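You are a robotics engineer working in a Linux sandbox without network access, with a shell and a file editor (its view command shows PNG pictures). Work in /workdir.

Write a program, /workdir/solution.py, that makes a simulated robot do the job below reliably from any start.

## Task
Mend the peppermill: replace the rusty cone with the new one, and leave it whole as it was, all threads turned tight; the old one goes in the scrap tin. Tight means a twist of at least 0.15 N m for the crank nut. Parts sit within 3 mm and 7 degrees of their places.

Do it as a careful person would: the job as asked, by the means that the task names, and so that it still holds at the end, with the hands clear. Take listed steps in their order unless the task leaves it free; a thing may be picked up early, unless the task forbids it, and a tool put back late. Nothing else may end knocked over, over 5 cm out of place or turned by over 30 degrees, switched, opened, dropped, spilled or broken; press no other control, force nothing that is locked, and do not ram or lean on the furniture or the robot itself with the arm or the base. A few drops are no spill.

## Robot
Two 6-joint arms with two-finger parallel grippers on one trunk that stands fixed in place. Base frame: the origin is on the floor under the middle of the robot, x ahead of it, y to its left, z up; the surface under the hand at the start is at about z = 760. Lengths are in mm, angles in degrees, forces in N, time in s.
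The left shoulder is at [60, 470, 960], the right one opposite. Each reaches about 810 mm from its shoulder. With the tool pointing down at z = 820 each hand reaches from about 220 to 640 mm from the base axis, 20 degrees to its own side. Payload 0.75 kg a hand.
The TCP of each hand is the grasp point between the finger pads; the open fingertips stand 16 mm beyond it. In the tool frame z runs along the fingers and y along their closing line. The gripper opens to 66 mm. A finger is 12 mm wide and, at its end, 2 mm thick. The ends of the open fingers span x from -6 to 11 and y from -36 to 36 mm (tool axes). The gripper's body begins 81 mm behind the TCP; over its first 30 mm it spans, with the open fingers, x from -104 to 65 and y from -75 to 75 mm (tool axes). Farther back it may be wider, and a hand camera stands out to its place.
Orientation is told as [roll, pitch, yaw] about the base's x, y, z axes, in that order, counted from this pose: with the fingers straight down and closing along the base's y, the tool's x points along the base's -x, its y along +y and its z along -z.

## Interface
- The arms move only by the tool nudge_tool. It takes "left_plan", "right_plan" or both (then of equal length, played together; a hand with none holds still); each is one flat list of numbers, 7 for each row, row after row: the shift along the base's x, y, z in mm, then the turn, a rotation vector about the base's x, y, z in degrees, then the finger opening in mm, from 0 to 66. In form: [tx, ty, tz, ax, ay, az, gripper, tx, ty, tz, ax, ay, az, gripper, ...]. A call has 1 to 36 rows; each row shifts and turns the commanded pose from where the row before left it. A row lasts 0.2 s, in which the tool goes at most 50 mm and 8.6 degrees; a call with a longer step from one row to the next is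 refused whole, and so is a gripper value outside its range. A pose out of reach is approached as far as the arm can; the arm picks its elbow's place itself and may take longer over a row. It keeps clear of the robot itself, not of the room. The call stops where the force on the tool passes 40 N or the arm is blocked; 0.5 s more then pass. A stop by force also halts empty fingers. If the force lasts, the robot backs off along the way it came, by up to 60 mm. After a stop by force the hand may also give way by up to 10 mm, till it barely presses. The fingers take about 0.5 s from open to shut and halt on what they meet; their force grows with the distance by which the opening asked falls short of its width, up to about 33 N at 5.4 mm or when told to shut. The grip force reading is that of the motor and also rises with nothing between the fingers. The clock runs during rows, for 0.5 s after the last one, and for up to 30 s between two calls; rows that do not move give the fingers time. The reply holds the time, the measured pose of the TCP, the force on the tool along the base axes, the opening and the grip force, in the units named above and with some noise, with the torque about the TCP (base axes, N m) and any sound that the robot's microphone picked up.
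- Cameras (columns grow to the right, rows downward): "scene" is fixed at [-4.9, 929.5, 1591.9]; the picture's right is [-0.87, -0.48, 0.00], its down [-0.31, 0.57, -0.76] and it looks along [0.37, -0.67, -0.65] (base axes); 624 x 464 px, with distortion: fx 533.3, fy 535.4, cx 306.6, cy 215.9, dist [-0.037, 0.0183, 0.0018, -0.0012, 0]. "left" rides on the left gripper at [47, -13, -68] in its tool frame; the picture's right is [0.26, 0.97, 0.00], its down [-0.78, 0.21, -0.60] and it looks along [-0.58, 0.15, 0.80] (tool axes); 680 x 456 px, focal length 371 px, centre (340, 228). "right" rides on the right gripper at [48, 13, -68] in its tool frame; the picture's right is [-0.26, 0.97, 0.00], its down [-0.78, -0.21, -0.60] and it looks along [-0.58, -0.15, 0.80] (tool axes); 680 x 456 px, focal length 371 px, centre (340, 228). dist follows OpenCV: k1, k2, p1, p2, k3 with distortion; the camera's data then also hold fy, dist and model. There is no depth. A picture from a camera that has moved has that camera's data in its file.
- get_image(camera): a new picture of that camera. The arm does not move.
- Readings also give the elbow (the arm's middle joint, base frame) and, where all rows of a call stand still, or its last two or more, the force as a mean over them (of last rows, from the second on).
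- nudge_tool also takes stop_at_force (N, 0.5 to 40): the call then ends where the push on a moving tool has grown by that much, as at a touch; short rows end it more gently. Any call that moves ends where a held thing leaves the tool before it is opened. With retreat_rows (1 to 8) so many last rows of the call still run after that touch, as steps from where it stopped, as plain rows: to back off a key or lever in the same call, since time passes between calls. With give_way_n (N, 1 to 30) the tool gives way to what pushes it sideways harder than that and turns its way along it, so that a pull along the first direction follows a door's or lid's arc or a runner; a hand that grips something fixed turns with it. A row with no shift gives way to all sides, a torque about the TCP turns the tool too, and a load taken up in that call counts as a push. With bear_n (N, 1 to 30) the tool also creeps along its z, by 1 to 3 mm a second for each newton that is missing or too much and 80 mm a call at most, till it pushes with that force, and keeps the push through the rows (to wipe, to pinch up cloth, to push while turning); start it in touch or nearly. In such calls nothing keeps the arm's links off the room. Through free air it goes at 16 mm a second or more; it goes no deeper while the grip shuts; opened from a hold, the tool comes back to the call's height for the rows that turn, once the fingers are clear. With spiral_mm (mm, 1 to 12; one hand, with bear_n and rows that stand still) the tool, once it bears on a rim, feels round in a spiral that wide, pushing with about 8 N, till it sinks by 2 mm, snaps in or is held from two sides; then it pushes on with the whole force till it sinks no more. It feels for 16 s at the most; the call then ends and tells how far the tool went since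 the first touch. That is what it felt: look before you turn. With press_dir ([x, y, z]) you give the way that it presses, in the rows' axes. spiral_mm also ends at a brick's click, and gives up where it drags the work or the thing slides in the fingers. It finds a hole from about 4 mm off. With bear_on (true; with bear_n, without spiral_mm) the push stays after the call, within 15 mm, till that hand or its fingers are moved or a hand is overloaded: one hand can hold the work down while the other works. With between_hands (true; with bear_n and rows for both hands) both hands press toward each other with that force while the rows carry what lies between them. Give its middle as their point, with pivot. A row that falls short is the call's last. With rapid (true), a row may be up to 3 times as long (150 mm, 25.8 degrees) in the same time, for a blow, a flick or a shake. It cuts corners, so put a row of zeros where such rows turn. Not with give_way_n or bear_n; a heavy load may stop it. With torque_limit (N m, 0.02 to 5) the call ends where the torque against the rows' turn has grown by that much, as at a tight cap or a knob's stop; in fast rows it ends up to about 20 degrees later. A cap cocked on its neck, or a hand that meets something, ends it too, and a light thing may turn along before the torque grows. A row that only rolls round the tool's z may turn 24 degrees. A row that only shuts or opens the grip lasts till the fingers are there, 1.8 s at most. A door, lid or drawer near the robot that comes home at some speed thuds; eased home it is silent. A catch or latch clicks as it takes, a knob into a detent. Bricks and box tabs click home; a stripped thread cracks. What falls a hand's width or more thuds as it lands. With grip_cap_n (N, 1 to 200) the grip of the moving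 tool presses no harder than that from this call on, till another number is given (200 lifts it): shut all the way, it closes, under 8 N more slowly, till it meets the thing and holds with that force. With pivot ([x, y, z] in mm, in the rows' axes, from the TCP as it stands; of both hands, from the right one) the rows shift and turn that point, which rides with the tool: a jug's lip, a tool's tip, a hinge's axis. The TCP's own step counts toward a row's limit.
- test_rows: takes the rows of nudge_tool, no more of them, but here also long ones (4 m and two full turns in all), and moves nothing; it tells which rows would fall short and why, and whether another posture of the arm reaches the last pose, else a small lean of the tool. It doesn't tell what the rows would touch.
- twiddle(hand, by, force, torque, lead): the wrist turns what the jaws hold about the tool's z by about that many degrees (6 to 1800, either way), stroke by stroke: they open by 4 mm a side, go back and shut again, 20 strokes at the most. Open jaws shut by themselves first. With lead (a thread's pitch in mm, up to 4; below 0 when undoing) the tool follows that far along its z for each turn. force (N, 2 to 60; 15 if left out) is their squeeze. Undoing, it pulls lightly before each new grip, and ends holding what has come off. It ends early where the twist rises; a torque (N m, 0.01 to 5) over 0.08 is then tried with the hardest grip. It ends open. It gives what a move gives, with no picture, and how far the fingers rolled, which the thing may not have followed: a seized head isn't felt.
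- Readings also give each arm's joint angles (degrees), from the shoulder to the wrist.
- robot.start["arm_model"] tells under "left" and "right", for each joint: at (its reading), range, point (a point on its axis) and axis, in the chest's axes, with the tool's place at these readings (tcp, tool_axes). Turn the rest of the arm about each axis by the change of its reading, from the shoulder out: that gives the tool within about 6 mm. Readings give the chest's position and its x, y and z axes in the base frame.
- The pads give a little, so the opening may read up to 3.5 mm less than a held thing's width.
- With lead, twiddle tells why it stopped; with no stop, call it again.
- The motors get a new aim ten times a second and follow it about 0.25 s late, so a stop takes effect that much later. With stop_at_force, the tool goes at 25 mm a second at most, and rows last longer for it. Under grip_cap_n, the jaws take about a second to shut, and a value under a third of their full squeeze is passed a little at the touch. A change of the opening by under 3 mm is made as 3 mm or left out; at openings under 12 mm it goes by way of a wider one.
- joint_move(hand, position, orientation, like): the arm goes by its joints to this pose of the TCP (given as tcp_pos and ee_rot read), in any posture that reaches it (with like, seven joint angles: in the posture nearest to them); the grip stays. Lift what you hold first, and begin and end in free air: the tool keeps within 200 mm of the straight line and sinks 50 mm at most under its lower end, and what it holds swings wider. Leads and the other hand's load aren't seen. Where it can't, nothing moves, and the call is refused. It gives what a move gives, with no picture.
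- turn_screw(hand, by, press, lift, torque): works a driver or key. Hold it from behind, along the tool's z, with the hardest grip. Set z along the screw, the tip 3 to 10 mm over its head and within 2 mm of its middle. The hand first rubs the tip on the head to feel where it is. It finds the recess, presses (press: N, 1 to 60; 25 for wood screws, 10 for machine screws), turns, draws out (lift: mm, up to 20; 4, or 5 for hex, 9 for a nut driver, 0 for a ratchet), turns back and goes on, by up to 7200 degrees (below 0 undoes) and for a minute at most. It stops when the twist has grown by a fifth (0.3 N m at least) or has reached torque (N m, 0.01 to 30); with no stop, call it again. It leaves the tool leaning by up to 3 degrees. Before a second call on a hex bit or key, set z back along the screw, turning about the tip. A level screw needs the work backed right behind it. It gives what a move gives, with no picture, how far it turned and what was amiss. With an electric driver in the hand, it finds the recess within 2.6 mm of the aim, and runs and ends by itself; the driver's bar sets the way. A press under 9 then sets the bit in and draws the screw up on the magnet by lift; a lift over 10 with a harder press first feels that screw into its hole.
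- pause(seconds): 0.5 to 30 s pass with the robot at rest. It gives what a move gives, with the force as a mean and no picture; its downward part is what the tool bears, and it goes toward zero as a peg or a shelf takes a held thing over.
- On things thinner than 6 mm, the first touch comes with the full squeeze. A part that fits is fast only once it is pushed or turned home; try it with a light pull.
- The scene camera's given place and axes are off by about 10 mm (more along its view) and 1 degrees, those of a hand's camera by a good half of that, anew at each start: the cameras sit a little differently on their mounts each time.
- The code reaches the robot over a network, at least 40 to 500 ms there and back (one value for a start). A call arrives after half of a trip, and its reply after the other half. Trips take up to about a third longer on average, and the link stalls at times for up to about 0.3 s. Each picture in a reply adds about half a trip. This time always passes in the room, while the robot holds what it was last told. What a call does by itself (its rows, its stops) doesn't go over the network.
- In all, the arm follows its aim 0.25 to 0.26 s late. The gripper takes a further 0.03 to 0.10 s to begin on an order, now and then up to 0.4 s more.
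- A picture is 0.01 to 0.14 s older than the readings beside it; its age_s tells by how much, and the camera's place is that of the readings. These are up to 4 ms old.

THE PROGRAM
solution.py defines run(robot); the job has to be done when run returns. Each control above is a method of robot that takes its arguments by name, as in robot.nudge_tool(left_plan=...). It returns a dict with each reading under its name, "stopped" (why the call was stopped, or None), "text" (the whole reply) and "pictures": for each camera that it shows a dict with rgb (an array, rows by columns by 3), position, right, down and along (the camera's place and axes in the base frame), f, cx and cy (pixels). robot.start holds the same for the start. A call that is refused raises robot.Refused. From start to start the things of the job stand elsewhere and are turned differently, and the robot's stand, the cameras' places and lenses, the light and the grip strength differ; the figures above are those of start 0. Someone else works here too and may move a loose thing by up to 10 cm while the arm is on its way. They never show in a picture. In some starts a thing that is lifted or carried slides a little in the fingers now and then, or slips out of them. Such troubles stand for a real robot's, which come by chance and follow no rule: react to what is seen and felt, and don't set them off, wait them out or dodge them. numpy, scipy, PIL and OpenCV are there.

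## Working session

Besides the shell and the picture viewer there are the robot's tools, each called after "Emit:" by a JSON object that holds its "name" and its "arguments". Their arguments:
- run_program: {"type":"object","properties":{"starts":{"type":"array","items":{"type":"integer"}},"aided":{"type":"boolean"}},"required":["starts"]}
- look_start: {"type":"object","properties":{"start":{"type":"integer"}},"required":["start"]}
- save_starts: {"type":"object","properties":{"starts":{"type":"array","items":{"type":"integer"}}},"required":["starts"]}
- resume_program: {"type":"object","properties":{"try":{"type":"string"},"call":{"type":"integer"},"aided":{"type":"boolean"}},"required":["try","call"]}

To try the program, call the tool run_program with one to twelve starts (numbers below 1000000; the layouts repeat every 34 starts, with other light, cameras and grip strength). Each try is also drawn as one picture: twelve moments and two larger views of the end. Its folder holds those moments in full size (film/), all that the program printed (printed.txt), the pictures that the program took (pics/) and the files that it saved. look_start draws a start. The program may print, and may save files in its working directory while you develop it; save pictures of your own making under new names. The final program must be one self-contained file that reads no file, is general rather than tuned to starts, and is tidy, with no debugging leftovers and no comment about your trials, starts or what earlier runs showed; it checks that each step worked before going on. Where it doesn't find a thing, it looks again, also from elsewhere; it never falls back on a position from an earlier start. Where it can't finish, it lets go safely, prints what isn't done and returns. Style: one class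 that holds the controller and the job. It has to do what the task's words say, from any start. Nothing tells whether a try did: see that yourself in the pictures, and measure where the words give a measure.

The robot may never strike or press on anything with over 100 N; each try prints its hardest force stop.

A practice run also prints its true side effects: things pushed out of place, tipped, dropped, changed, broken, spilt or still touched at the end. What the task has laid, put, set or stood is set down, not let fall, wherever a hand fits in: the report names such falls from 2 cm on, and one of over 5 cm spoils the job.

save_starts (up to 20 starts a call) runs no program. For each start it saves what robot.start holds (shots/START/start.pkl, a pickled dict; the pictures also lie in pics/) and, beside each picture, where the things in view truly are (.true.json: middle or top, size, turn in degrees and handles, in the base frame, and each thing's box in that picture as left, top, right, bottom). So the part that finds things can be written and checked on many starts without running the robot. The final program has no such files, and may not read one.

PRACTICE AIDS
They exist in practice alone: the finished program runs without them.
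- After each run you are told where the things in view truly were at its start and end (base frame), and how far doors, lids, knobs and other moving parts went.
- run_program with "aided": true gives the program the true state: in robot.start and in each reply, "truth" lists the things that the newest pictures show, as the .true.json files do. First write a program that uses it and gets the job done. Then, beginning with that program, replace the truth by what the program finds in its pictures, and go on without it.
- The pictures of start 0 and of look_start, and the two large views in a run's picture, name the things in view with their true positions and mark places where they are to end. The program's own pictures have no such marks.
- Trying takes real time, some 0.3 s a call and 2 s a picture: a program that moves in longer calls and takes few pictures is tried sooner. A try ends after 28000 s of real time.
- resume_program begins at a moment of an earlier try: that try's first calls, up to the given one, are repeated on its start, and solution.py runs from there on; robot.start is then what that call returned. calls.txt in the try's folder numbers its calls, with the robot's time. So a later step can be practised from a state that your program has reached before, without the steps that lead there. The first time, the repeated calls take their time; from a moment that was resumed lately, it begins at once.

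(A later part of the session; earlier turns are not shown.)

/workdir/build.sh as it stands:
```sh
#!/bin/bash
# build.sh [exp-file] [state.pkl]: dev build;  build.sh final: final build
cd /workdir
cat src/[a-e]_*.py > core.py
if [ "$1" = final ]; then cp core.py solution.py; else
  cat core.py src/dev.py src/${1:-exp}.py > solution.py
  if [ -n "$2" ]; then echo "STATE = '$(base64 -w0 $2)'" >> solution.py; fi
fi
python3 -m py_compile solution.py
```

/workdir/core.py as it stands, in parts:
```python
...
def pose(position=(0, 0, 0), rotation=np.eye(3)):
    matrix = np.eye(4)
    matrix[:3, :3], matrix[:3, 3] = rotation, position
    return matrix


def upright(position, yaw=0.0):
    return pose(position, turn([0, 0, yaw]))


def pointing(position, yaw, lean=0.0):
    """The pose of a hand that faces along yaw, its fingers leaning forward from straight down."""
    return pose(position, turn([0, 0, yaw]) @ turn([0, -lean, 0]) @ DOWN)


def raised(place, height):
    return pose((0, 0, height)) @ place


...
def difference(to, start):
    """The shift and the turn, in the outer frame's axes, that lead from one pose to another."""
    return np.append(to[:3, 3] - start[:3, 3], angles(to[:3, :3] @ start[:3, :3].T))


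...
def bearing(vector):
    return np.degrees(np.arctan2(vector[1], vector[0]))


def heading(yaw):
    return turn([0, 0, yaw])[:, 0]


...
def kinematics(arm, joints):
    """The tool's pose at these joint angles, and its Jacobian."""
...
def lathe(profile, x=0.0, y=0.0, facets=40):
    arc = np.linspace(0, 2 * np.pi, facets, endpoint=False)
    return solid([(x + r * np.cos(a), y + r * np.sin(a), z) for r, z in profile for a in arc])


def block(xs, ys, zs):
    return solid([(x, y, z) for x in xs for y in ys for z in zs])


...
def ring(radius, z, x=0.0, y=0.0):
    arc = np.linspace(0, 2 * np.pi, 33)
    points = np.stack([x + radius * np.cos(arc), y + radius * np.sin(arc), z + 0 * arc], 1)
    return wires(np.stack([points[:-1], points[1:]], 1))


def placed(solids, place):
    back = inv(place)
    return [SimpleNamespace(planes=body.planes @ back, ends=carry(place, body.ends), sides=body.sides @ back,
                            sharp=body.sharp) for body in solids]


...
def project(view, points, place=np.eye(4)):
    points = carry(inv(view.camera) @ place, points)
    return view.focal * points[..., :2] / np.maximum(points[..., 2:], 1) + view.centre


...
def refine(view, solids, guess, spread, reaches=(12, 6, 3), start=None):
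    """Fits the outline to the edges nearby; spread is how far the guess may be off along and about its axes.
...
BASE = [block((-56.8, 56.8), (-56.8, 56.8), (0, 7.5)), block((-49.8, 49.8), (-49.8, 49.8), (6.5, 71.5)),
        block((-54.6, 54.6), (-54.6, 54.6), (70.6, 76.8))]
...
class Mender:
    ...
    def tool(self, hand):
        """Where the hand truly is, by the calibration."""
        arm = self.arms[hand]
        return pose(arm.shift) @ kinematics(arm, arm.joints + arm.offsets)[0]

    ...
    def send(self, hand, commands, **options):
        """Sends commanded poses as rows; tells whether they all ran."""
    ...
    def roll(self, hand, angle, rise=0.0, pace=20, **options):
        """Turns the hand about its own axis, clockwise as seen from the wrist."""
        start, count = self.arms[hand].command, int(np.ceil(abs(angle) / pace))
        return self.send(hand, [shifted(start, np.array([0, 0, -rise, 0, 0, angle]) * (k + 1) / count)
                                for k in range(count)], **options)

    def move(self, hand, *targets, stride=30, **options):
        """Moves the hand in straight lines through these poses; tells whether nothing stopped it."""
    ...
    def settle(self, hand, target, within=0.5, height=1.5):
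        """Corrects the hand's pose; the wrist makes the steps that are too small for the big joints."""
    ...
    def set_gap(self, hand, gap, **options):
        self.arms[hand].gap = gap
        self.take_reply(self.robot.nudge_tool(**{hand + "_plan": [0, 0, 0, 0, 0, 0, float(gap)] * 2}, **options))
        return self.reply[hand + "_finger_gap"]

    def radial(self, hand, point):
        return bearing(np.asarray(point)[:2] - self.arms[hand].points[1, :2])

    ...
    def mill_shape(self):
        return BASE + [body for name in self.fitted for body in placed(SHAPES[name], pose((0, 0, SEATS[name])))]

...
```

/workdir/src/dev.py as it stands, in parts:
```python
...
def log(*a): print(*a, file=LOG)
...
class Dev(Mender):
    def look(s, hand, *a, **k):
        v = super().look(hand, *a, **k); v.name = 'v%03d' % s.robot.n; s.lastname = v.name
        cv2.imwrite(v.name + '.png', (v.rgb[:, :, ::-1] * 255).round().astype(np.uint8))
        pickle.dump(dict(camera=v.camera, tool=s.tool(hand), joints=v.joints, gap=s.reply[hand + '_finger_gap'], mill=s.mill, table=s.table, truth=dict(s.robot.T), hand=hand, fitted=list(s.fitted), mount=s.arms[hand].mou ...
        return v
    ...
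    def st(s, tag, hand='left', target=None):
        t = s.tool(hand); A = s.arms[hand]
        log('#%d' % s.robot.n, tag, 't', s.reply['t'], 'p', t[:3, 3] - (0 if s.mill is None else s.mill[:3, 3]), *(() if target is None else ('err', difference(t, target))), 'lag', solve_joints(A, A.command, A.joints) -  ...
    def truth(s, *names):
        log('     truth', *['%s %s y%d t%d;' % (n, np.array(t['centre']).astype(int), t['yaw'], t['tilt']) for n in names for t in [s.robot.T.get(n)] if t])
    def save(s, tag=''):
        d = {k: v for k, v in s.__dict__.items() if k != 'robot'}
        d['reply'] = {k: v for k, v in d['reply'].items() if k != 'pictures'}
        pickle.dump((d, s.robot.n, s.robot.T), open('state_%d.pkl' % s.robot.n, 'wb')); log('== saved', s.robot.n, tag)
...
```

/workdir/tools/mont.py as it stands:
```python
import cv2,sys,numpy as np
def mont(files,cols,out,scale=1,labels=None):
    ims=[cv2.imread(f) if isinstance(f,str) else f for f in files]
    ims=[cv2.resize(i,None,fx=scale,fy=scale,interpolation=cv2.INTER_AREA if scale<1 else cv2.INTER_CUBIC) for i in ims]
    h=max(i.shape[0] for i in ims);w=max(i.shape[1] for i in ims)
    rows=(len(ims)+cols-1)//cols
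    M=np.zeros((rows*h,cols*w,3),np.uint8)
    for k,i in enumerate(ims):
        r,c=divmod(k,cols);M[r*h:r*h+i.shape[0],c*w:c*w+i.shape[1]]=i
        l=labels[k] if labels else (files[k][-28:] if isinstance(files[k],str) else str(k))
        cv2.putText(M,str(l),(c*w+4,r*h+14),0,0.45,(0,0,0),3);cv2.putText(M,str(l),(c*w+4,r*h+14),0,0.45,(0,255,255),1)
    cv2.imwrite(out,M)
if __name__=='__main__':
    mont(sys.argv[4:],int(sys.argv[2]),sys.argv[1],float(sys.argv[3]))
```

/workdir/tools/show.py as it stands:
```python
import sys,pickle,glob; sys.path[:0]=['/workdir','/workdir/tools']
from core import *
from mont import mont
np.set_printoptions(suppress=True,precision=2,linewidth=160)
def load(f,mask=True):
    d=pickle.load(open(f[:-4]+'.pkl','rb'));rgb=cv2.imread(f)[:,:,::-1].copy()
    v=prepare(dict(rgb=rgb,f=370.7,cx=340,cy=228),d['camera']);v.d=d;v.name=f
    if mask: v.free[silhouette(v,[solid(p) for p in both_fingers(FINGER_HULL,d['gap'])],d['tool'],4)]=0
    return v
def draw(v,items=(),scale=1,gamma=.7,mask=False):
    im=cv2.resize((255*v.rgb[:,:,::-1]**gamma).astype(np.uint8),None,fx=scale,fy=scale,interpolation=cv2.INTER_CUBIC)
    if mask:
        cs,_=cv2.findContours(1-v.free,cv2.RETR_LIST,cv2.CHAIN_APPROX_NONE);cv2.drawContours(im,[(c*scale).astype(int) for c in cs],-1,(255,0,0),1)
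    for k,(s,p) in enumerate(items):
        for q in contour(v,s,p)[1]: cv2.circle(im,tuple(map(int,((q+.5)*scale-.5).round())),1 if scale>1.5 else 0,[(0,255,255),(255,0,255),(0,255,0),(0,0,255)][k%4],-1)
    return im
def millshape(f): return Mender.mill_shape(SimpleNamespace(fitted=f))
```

View /workdir/v/a.png

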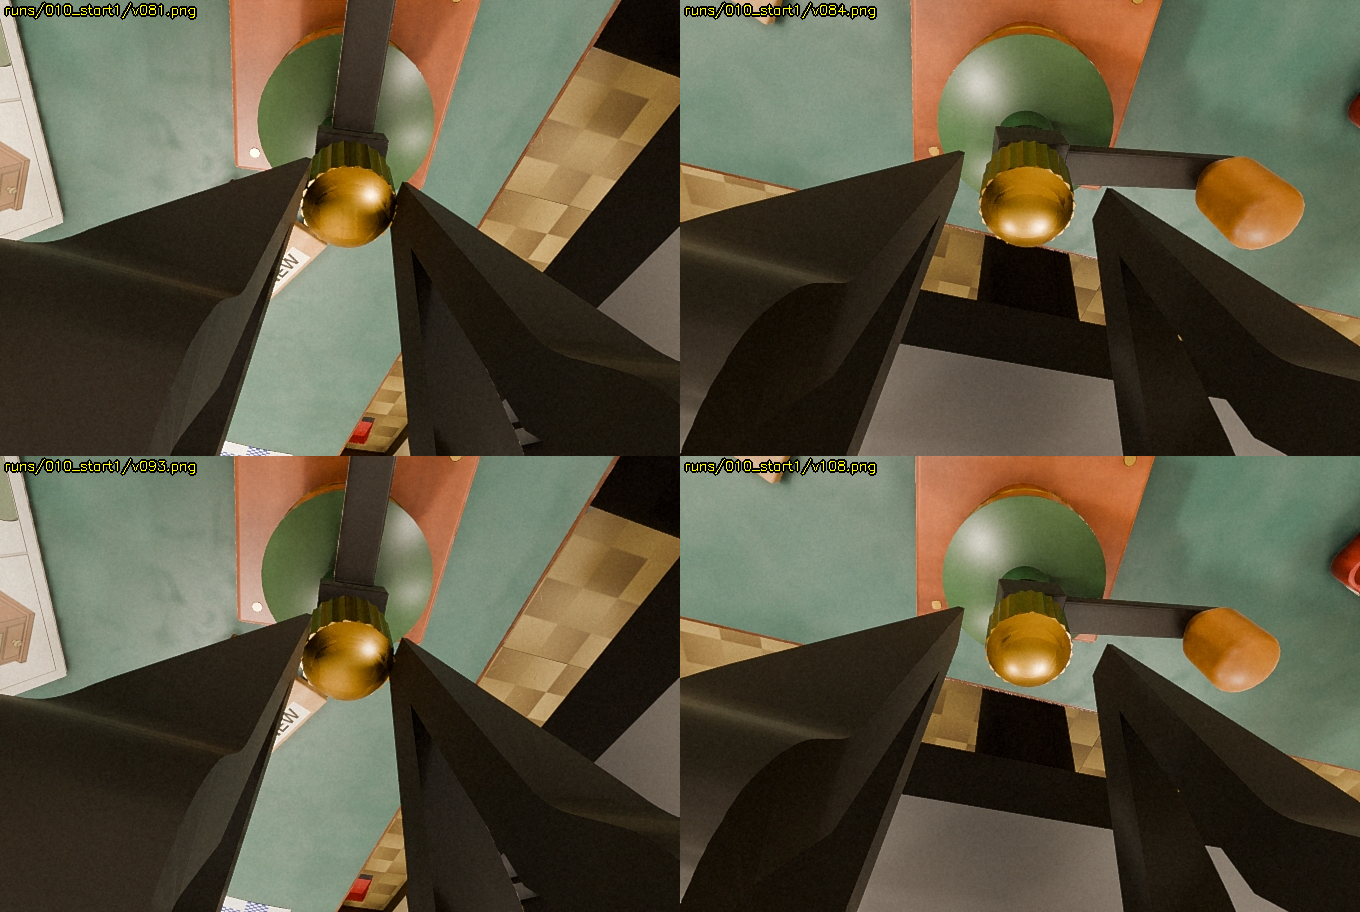

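```bash
cd /workdir
cat >> src/dev.py <<'E'
def relax(m, L): A = m.arms[L]; m.send(L, [kinematics(A, A.joints + A.sag)[0]])
def remill(m, L, **k):
    v = m.look(L); p, sc = refine(v, m.mill_shape(), m.mill, (3, 3, .5, .3, .3, 2), (10, 5, 3)); log('mill', v.name, difference(p, m.mill), '%.2f' % sc); m.mill = upright(p[:3, 3], bearing(p[:, 0])); return v
def tour(m, L, c, views):
    r = m.radial(L, c)
    for dy, back, z, lean in views:
        m.move(L, pointing(c - heading(r + dy) * back + [0, 0, z], r + dy, lean)); m.look(L)
def put(m, L, G, spot, yaw, name):
    A = m.arms[L]; T = upright([*spot, m.table], yaw) @ inv(G)
    h = m.tool(L)[2, 3] - T[2, 3]
    m.move(L, raised(T, h), raised(T, 15)); m.st('over', L, T); m.move(L, raised(T, -4), stride=5); m.st('down', L, T); m.look(L); m.truth(name)
    m.set_gap(L, min(66, m.reply[L + '_finger_gap'] + 14)); m.st('open', L, T); m.move(L, raised(T, 50)); m.set_gap(L, 66); m.look(L); m.truth(name)
    m.move(L, raised(T, h))
def take(m, L, T, gap, lift, name):
    m.arms[L].gap = gap
    m.move(L, raised(T, 30)); m.settle(L, raised(T, 30), 1); m.look(L); m.move(L, T, stride=8); m.settle(L, T); relax(m, L); m.st('at', L, T); m.look(L); m.truth(name)
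    m.set_gap(L, 0); m.st('shut', L, T); m.look(L); m.truth(name); T0 = m.tool(L)
    for h in lift: m.move(L, raised(T, h), stride=8); m.st('lift', L, raised(T, h)); m.look(L); m.truth(name, 'peppermill')
    return T0
E
cat > src/exp.py <<'E'
def exp(m, L):
    A = m.arms[L]; c = m.mill[:3, 3] + [-1, -.5, 0]; r = m.radial(L, c)
    for k in range(2):
        m.set_gap(L, 36); m.roll(L, 270); T = pointing(c + [0, 0, 196], r - 135); m.move(L, T); m.settle(L, T, 1); relax(m, L)
        m.set_gap(L, 0); m.roll(L, -270 if k == 0 else -135, 0.9); m.st('turned')
    G = inv(m.tool(L)) @ upright(c + [0, 0, 176.5], r); G[:2, 3] = 0
    m.move(L, raised(m.tool(L), 30), stride=8); m.st('lifted'); m.look(L); m.truth('crank nut', 'peppermill'); m.fitted.remove('nut')
    put(m, L, G, (330, 520), 0, 'crank nut'); m.save('nut off')
    m.fitted.remove('crank')
    tour(m, L, c, [(0, 45, 215, 0), (0, 45, 190, 35)]); remill(m, L); c = m.mill[:3, 3]; y = bearing(m.mill[:, 0])
    m.move(L, raised(m.tool(L), 40))
    T = take(m, L, pointing(c + [0, 0, 179], y), 36, (6, 14, 40), 'mill crank')
    put(m, L, inv(T) @ raised(m.mill, 160), (420, 560), -60, 'mill crank'); m.save('crank off')
    tour(m, L, c, [(0, 35, 205, 0), (0, 35, 185, 35), (40, 35, 180, 35)]); remill(m, L); c = m.mill[:3, 3]
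    m.move(L, raised(m.tool(L), 40)); m.fitted.remove('lid')
    T = take(m, L, pointing(c + [0, 0, 165], r), 40, (10, 30, 70), 'hopper lid')
    put(m, L, inv(T) @ upright(c + [0, 0, 132], r), (330, 620), 30, 'hopper lid'); m.save('lid off')
    tour(m, L, c, [(0, 35, 205, 0), (0, 10, 205, -25), (0, 35, 165, 30)]); remill(m, L); c = m.mill[:3, 3]
    m.move(L, raised(m.tool(L), 60)); m.fitted.remove('hopper')
    T = take(m, L, pointing(c + [0, 0, 134], r, 10), 66, (10, 50, 120), 'brass hopper')
    put(m, L, inv(T) @ upright(c + [0, 0, 78], r), (450, 640), 25, 'brass hopper'); m.save('hopper off')
    tour(m, L, c, [(0, 35, 205, 0), (0, 35, 150, 0), (0, 35, 125, 35), (40, 35, 125, 35)]); m.truth('rusty cone'); m.save()
    log(m.robot.T['rusty cone'])
E
./build.sh exp runs/010_start1/state_75.pkl
```

```text
(no output)
```

Emit:
{"name": "resume_program", "arguments": {"try": "010_start1", "call": 75, "aided": true}}

```text
start 1: the program ran to its end; ended at 320 s after 134 calls; force stops 0; side effects: none; picture: runs/011_start1/film.png
truly, at the start (base frame, mm): peppermill middle [404.0, 128.0, 851.0], turned -84.0 degrees; new cone middle [467.0, 307.0, 789.0], turned 153.0 degrees; brass hopper middle [410.0, 128.0, 868.0], turned -84.0 degrees; hopper lid middle [410.0, 128.0, 906.0], turned -84.0 degrees; mill crank middle [413.0, 95.0, 938.0], turned -84.0 degrees; crank nut middle [410.0, 128.0, 940.0], turned -84.0 degrees; scrap top [465.0, -164.0, 764.0], turned -102.0 degrees; spares board middle [445.0, 308.0, 771.0], turned -115.0 degrees; scrap tin middle [465.0, -164.0, 772.0], turned -102.0 degrees
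truly, at the end (base frame, mm): peppermill middle [403.0, 126.0, 851.0], turned -83.0 degrees; new cone middle [467.0, 307.0, 789.0], turned 153.0 degrees; rusty cone middle [409.0, 126.0, 863.0], turned -83.0 degrees; spares board middle [445.0, 308.0, 771.0], turned -115.0 degrees; scrap tin middle [465.0, -164.0, 772.0], turned -102.0 degrees; peppermill leaflet middle [708.0, 115.0, 893.0], turned -88.0 degrees
```

```bash
cd /workdir; d=$(ls -d runs/* | tail -1); echo $d; cat $d/log.txt | cut -c1-220 | sed 's/lag \[[^]]*\]//; s/ t [0-9.]* p / /'
```

```text
runs/011_start1
#82 turned [ -1.6  -1.3 196.6]  F [3.8, -4.5, 0.9] Mz -0.14 gap 22.8
#89 turned [ -1.7  -0.2 195.7]  F [-1.3, -0.3, 0.0] Mz -0.09 gap 22.8
#90 lifted [ -1.3   0.2 223. ]  F [0.5, -1.1, -4.2] Mz -0.1 gap 22.8
     truth crank nut [410 127 974] y43 t0; peppermill [403 126 851] y-83 t0;
#92 over [-79.6 401.8  38.9] err [-0.2  0.8 19.8  0.  -0.7  1.1]  F [0.7, 0.1, 1.9] Mz 0.03 gap 22.8
#93 down [-80.8 400.1  19.4] err [-1.4 -0.8  0.2  0.   0.3  0.3]  F [-5.9, -0.4, 21.5] Mz 0.19 gap 22.8
     truth crank nut [324 524 770] y88 t0;
#95 open [-80.1 399.6  16.1] err [-0.7 -1.3 -3.1 -0.1  0.2 -0.4]  F [-3.4, 0.2, 12.5] Mz 0.15 gap 37.0
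     truth crank nut [324 524 770] y88 t0;
== saved 99 nut off
mill v104 [-1.7 -0.7  0.4  0.2  0.3  1.1] 0.50
#112 at [ -0.6   0.5 177.8] err [-0.6  0.5 -1.2 -0.1 -0.   0.1]  F [-1.0, 0.9, -0.8] Mz 0.0 gap 35.8
     truth mill crank [413  92 934] y-83 t11;
#114 shut [ -0.1   0.8 178. ] err [-0.1  0.8 -1.   0.  -0.1  0. ]  F [-1.5, 1.4, -0.3] Mz 0.03 gap 19.2
     truth mill crank [413  92 934] y-83 t11;
#116 lift [ -0.2   0.7 181.5] err [-0.2  0.7 -3.5  0.1  0.1  0.1]  F [-0.4, -0.7, -6.5] Mz -0.03 gap 19.2
     truth mill crank [413  92 937] y-83 t11; peppermill [403 126 851] y-83 t0;
#118 lift [ -0.3   0.6 194.5] err [-0.3  0.6  1.5  0.1  0.1  0.1]  F [0.1, -0.1, -4.7] Mz 0.0 gap 19.2
     truth mill crank [413  92 950] y-83 t11; peppermill [403 126 851] y-83 t0;
#120 lift [ -0.5  -0.4 220.1] err [-0.5 -0.4  1.1 -0.3  0.1  0.1]  F [0.8, -0.9, -5.0] Mz 0.04 gap 19.2
     truth mill crank [413  90 976] y-83 t10; peppermill [403 126 851] y-83 t0;
#122 over [ 14.7 442.5  38.3] err [ 1.9  0.2 20.4  0.3 -0.7  0.1]  F [0.4, 0.4, 2.0] Mz -0.06 gap 19.2
#123 down [ 13.5 443.   15.9] err [ 0.7  0.7 -1.9 -0.  -0.6  0.3]  F [1.3, 0.9, 3.9] Mz 0.01 gap 19.2
     truth mill crank [434 539 778] y-58 t1;
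#125 open [ 14.3 443.8  16. ] err [ 1.4  1.5 -1.8  0.1 -0.8  0.3]  F [-0.7, 0.2, 4.4] Mz 0.01 gap 32.9
     truth mill crank [434 539 777] y-58 t0;
== saved 129 crank off
mill v136 [ 0.2 -0.8 -0.1 -0.1  0.2  0.8] 0.59
#148 at [ -0.3  -0.4 163.2] err [-0.3 -0.4 -1.8 -0.2  0.2  0.1]  F [0.7, -0.8, -0.7] Mz -0.03 gap 40.1
     truth hopper lid [409 127 906] y-83 t0;
#150 shut [  0.6   0.1 163.4] err [ 0.6  0.1 -1.6 -0.2 -0.1  0.1]  F [4.2, -3.2, -0.8] Mz -0.03 gap 18.7
     truth hopper lid [409 126 906] y-84 t0;
#152 lift [ -0.2   0.5 173.2] err [-0.2  0.5 -1.8  0.2  0.2  0.1]  F [2.2, -2.1, -3.2] Mz -0.05 gap 18.7
     truth hopper lid [408 127 917] y-84 t0; peppermill [403 126 851] y-83 t0;
#154 lift [ -0.7   0.4 194.9] err [-0.7  0.4 -0.1  0.1  0.1  0.1]  F [1.7, -0.7, -4.3] Mz -0.1 gap 18.7
     truth hopper lid [408 127 938] y-84 t0; peppermill [403 126 851] y-83 t0;
#156 lift [ -0.6  -0.3 236.4] err [-0.6 -0.3  1.4  0.1  0.1 -0. ]  F [-0.1, 0.3, -4.5] Mz -0.06 gap 18.7
     truth hopper lid [407 126 980] y-84 t0; peppermill [403 126 851] y-83 t0;
#158 over [-76.6 503.5  50.9] err [ 1.2  0.1 19.9  0.2 -0.5  0.5]  F [1.0, 1.2, 2.9] Mz 0.0 gap 18.7
#159 down [-77.1 503.6  32.2] err [ 0.6  0.2  1.2  0.2 -0.4  0.3]  F [-2.4, -0.6, 18.4] Mz 0.18 gap 18.7
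     truth hopper lid [324 625 774] y-8 t0;
#161 open [-76.  502.6  31.3] err [ 1.8 -0.8  0.2  0.2 -0.6  0.2]  F [-3.0, -4.5, 15.3] Mz 0.16 gap 32.4
     truth hopper lid [323 627 774] y-8 t0;
== saved 165 lid off
mill v172 [ 0.5 -0.3 -0.3  0.1  0.2 -0. ] 0.46
#184 at [  1.   -1.3 134. ] err [ 1.  -1.3 -0.  -0.7 -0.2  0.2]  F [2.9, -2.3, -1.1] Mz -0.06 gap 65.8
     truth brass hopper [409 126 868] y-83 t0;
#186 shut [  0.8  -0.7 133.8] err [ 0.8 -0.7 -0.2 -0.5 -0.1  0.2]  F [2.4, -1.1, 0.7] Mz -0.08 gap 59.0
     truth brass hopper [409 127 868] y-83 t0;
#188 lift [ -0.2   0.1 140.8] err [-0.2  0.1 -3.2  0.1  0.3  0.2]  F [1.1, 0.0, -5.9] Mz -0.07 gap 59.0
     truth brass hopper [408 127 875] y-83 t0; peppermill [403 126 851] y-83 t0;
#190 lift [ -0.2  -0.1 184.7] err [-0.2 -0.1  0.7 -0.1  0.2  0.2]  F [1.3, 0.2, -5.7] Mz 0.0 gap 59.0
     truth brass hopper [408 127 919] y-83 t0; peppermill [403 126 851] y-83 t0;
#192 lift [  0.8  -1.7 255.9] err [ 0.8 -1.7  1.9  0.2 -0.4  0. ]  F [1.3, 0.4, -5.1] Mz -0.06 gap 59.0
     truth brass hopper [409 126 990] y-83 t1; peppermill [403 126 851] y-83 t0;
#194 over [ 45.4 525.2  76.7] err [ 2.5  1.4 20.9  0.6 -0.9  0.4]  F [0.0, 1.7, 2.4] Mz -0.07 gap 59.0
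#195 down [ 45.5 523.9  57.1] err [ 2.6  0.1  1.3  0.1 -0.8  0. ]  F [-1.4, -1.3, 10.0] Mz 0.07 gap 59.0
     truth brass hopper [445 647 790] y-12 t1;
#197 open [ 44.  523.1  53. ] err [ 1.1 -0.7 -2.8 -0.1 -0.3  0. ]  F [-1.5, 0.1, 2.9] Mz -0.02 gap 66.0
     truth brass hopper [445 647 790] y-12 t0;
== saved 201 hopper off
     truth rusty cone [409 126 863] y-83 t0;
== saved 209 
{'name': 'rusty cone', 'centre': [409.0, 126.0, 863.0], 'size': [34.0, 34.0, 38.0], 'yaw': -83.0, 'tilt': 0, 'foot_top_z': [844.0, 882.0]}
```

```bash
cd /workdir; d=runs/011_start1; ls $d/v*.png | xargs -n1 basename | tr '\n' ' '; python3 tools/mont.py v/a.png 2 1 $d/v103.png $d/v133.png $d/v171.png $d/v169.png $d/v205.png $d/v207.png
```

```text
v091.png v094.png v098.png v101.png v103.png v104.png v109.png v113.png v115.png v117.png v119.png v121.png v124.png v128.png v131.png v133.png v135.png v136.png v139.png v149.png v151.png v153.png v155.png v157.png v160.png v164.png v167.png v169.png v171.png v172.png v177.png v185.png v187.png v189.png v191.png v193.png v196.png v200.png v203.png v205.png v207.png v209.png 
```

View /workdir/v/a.png

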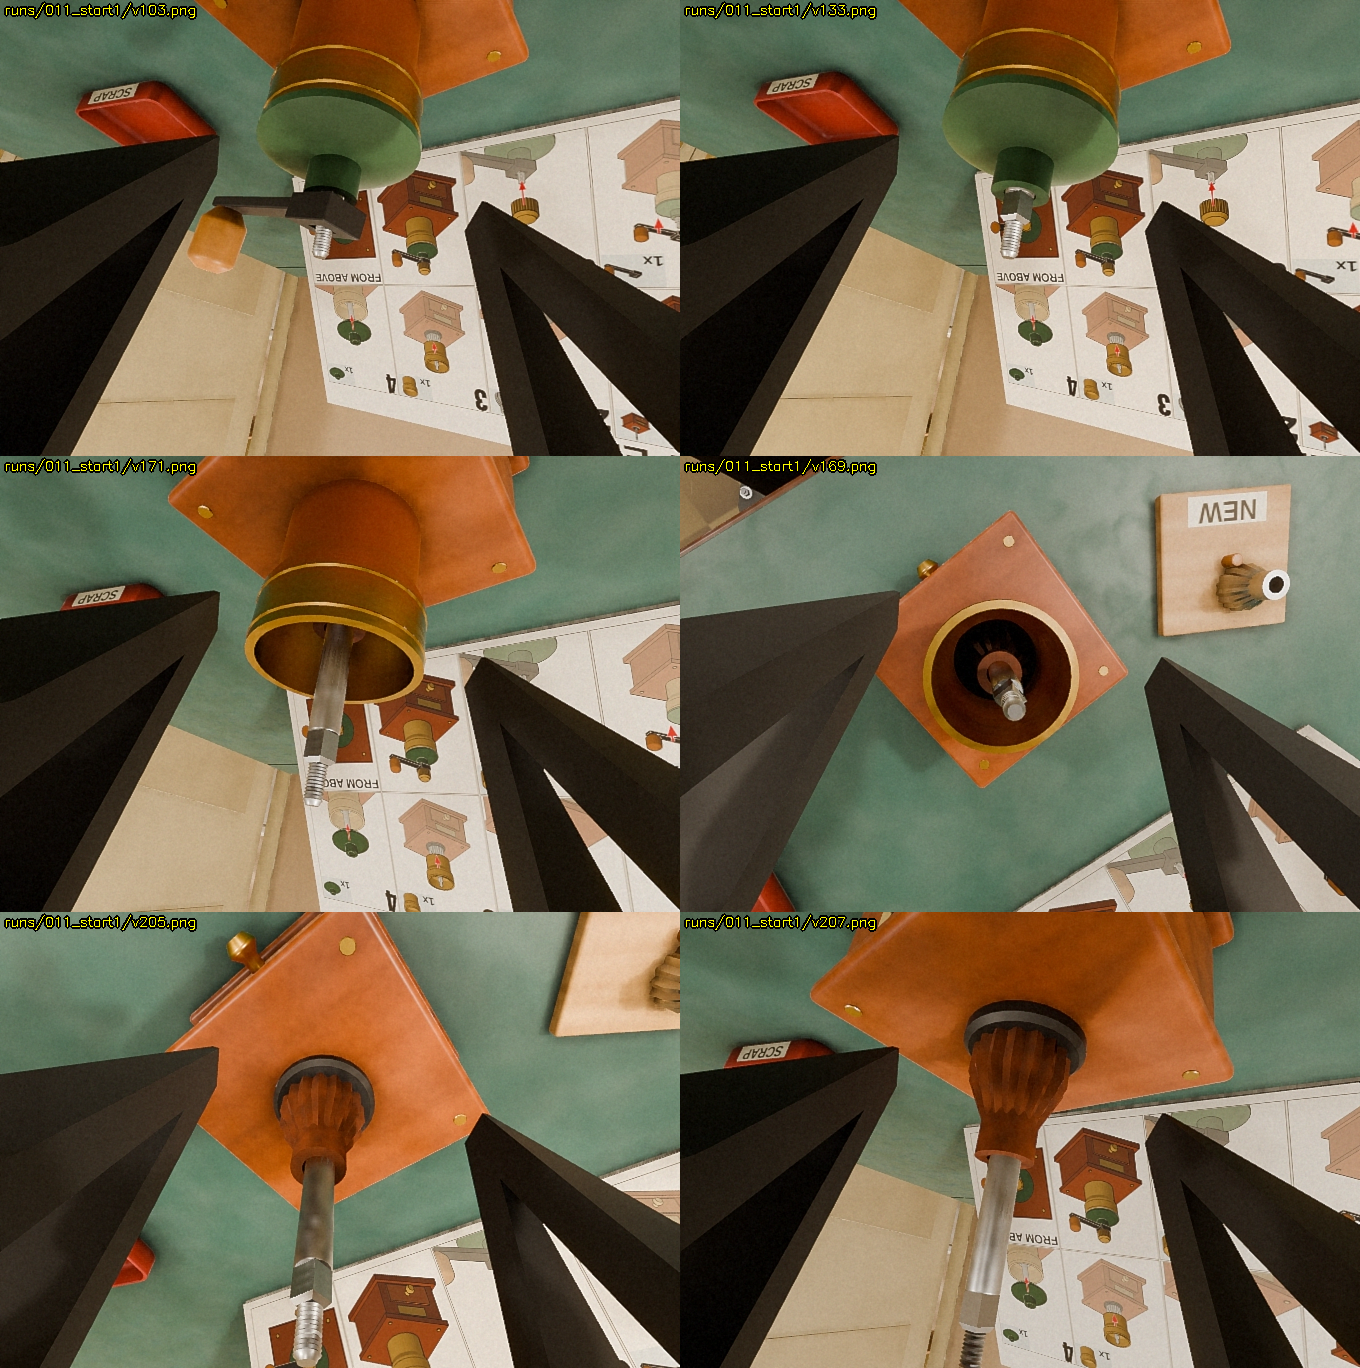

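```bash
cd /workdir; cat > /tmp/z.py <<'E'
import sys; sys.path.insert(0,'/workdir/tools')
from show import *
d='runs/011_start1/'
SH=[lathe([(4.5,84),(4.5,160)],facets=24),block((-3.5,3.5),(-3.5,3.5),(160,170)),lathe([(3,170),(3,183)],facets=24),lathe([(20,77),(20,84)])]
CONE=[lathe([(17,0),(17,4),(9.5,24)]),lathe([(9,24),(9,38)]),ring(5.5,38.1)]
ims=[]
for n in ['v205','v207','v209']:
    v=load(d+n+'.png');sh=BASE+SH+placed(CONE,pose((0,0,84)))
    p,sc=refine(v,sh,v.d['mill'],(3,3,3,1,1,2),(10,5,3));print(difference(p,v.d['mill']),sc)
    im=draw(v,[(sh,p)],3);q=project(v,[0,0,130],p)*3
    x=int(q[0]);y=int(np.clip(q[1],580,456*3-580));ims.append(im[y-580:y+580,x-230:x+230])
mont(ims,3,'v/a.png')
E
python3 /tmp/z.py
```

```text
[-0.21  0.5  -1.11  0.49  0.67  0.34] 0.33501162504184945
[ 0.09 -0.09  0.    0.11  0.01 -0.19] 0.3315329025761486
[-0.25  0.2  -0.5   0.01 -0.03 -0.19] 0.37890221406193025
```

View /workdir/v/a.png

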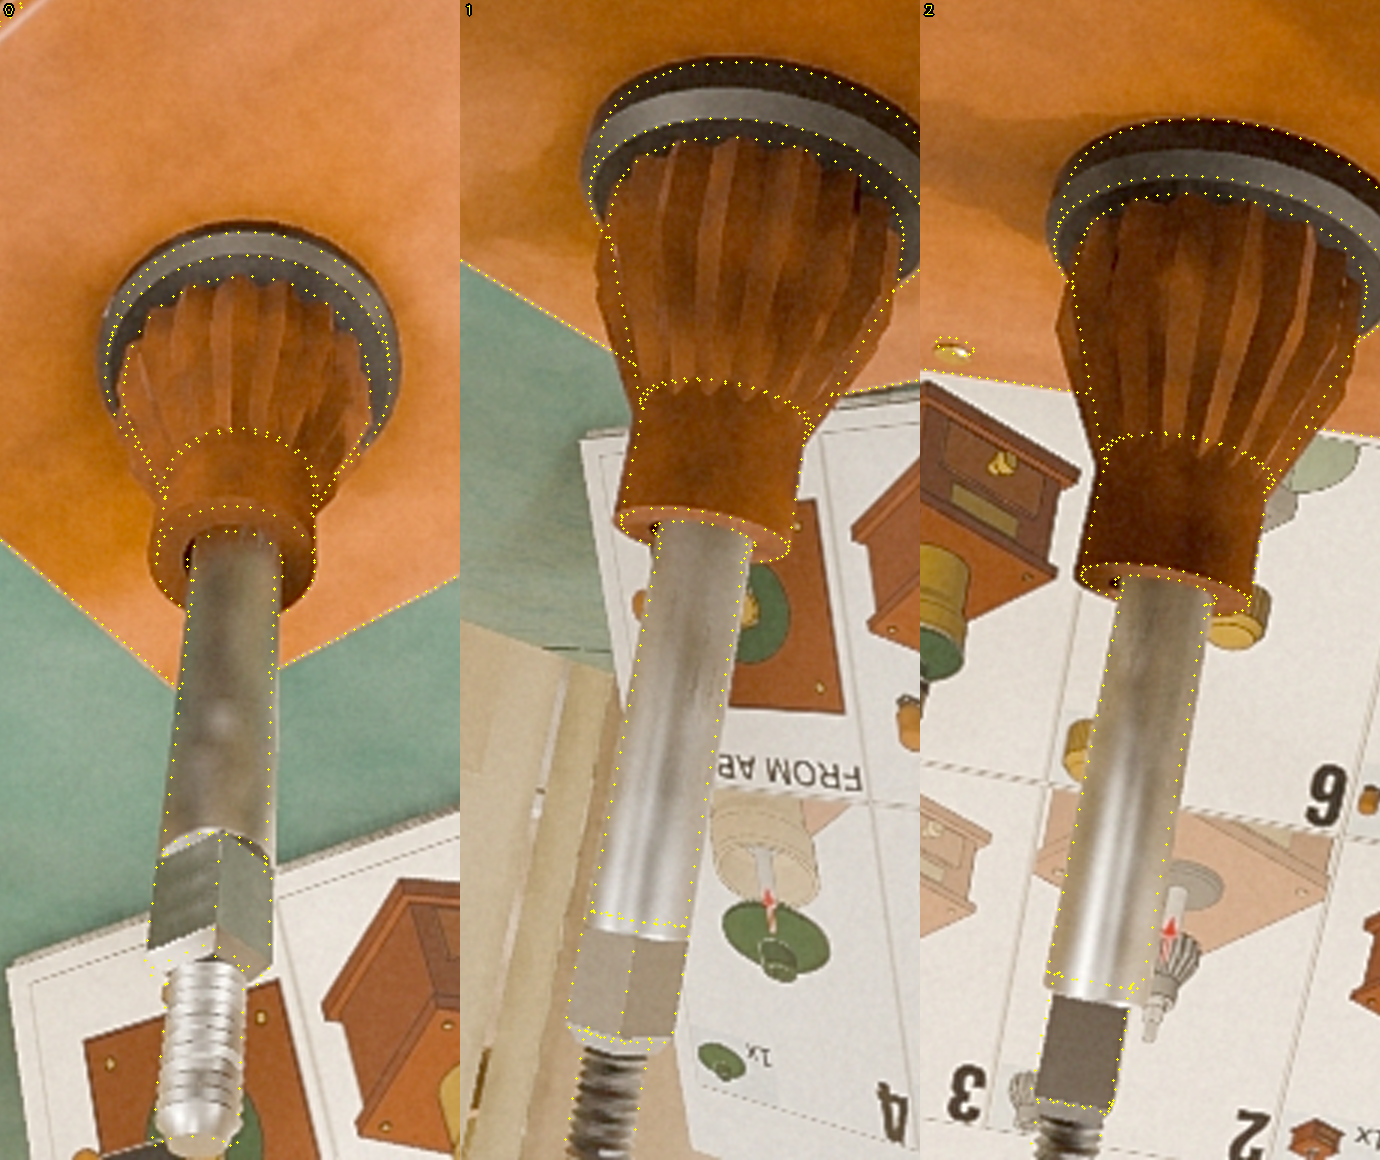

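```bash
cd /workdir; d=runs/011_start1; python3 tools/mont.py v/a.png 3 0.72 $d/v091.png $d/v094.png $d/v098.png $d/v121.png $d/v124.png $d/v128.png $d/v157.png $d/v160.png $d/v164.png $d/v193.png $d/v196.png $d/v200.png
```

```text
(no output)
```

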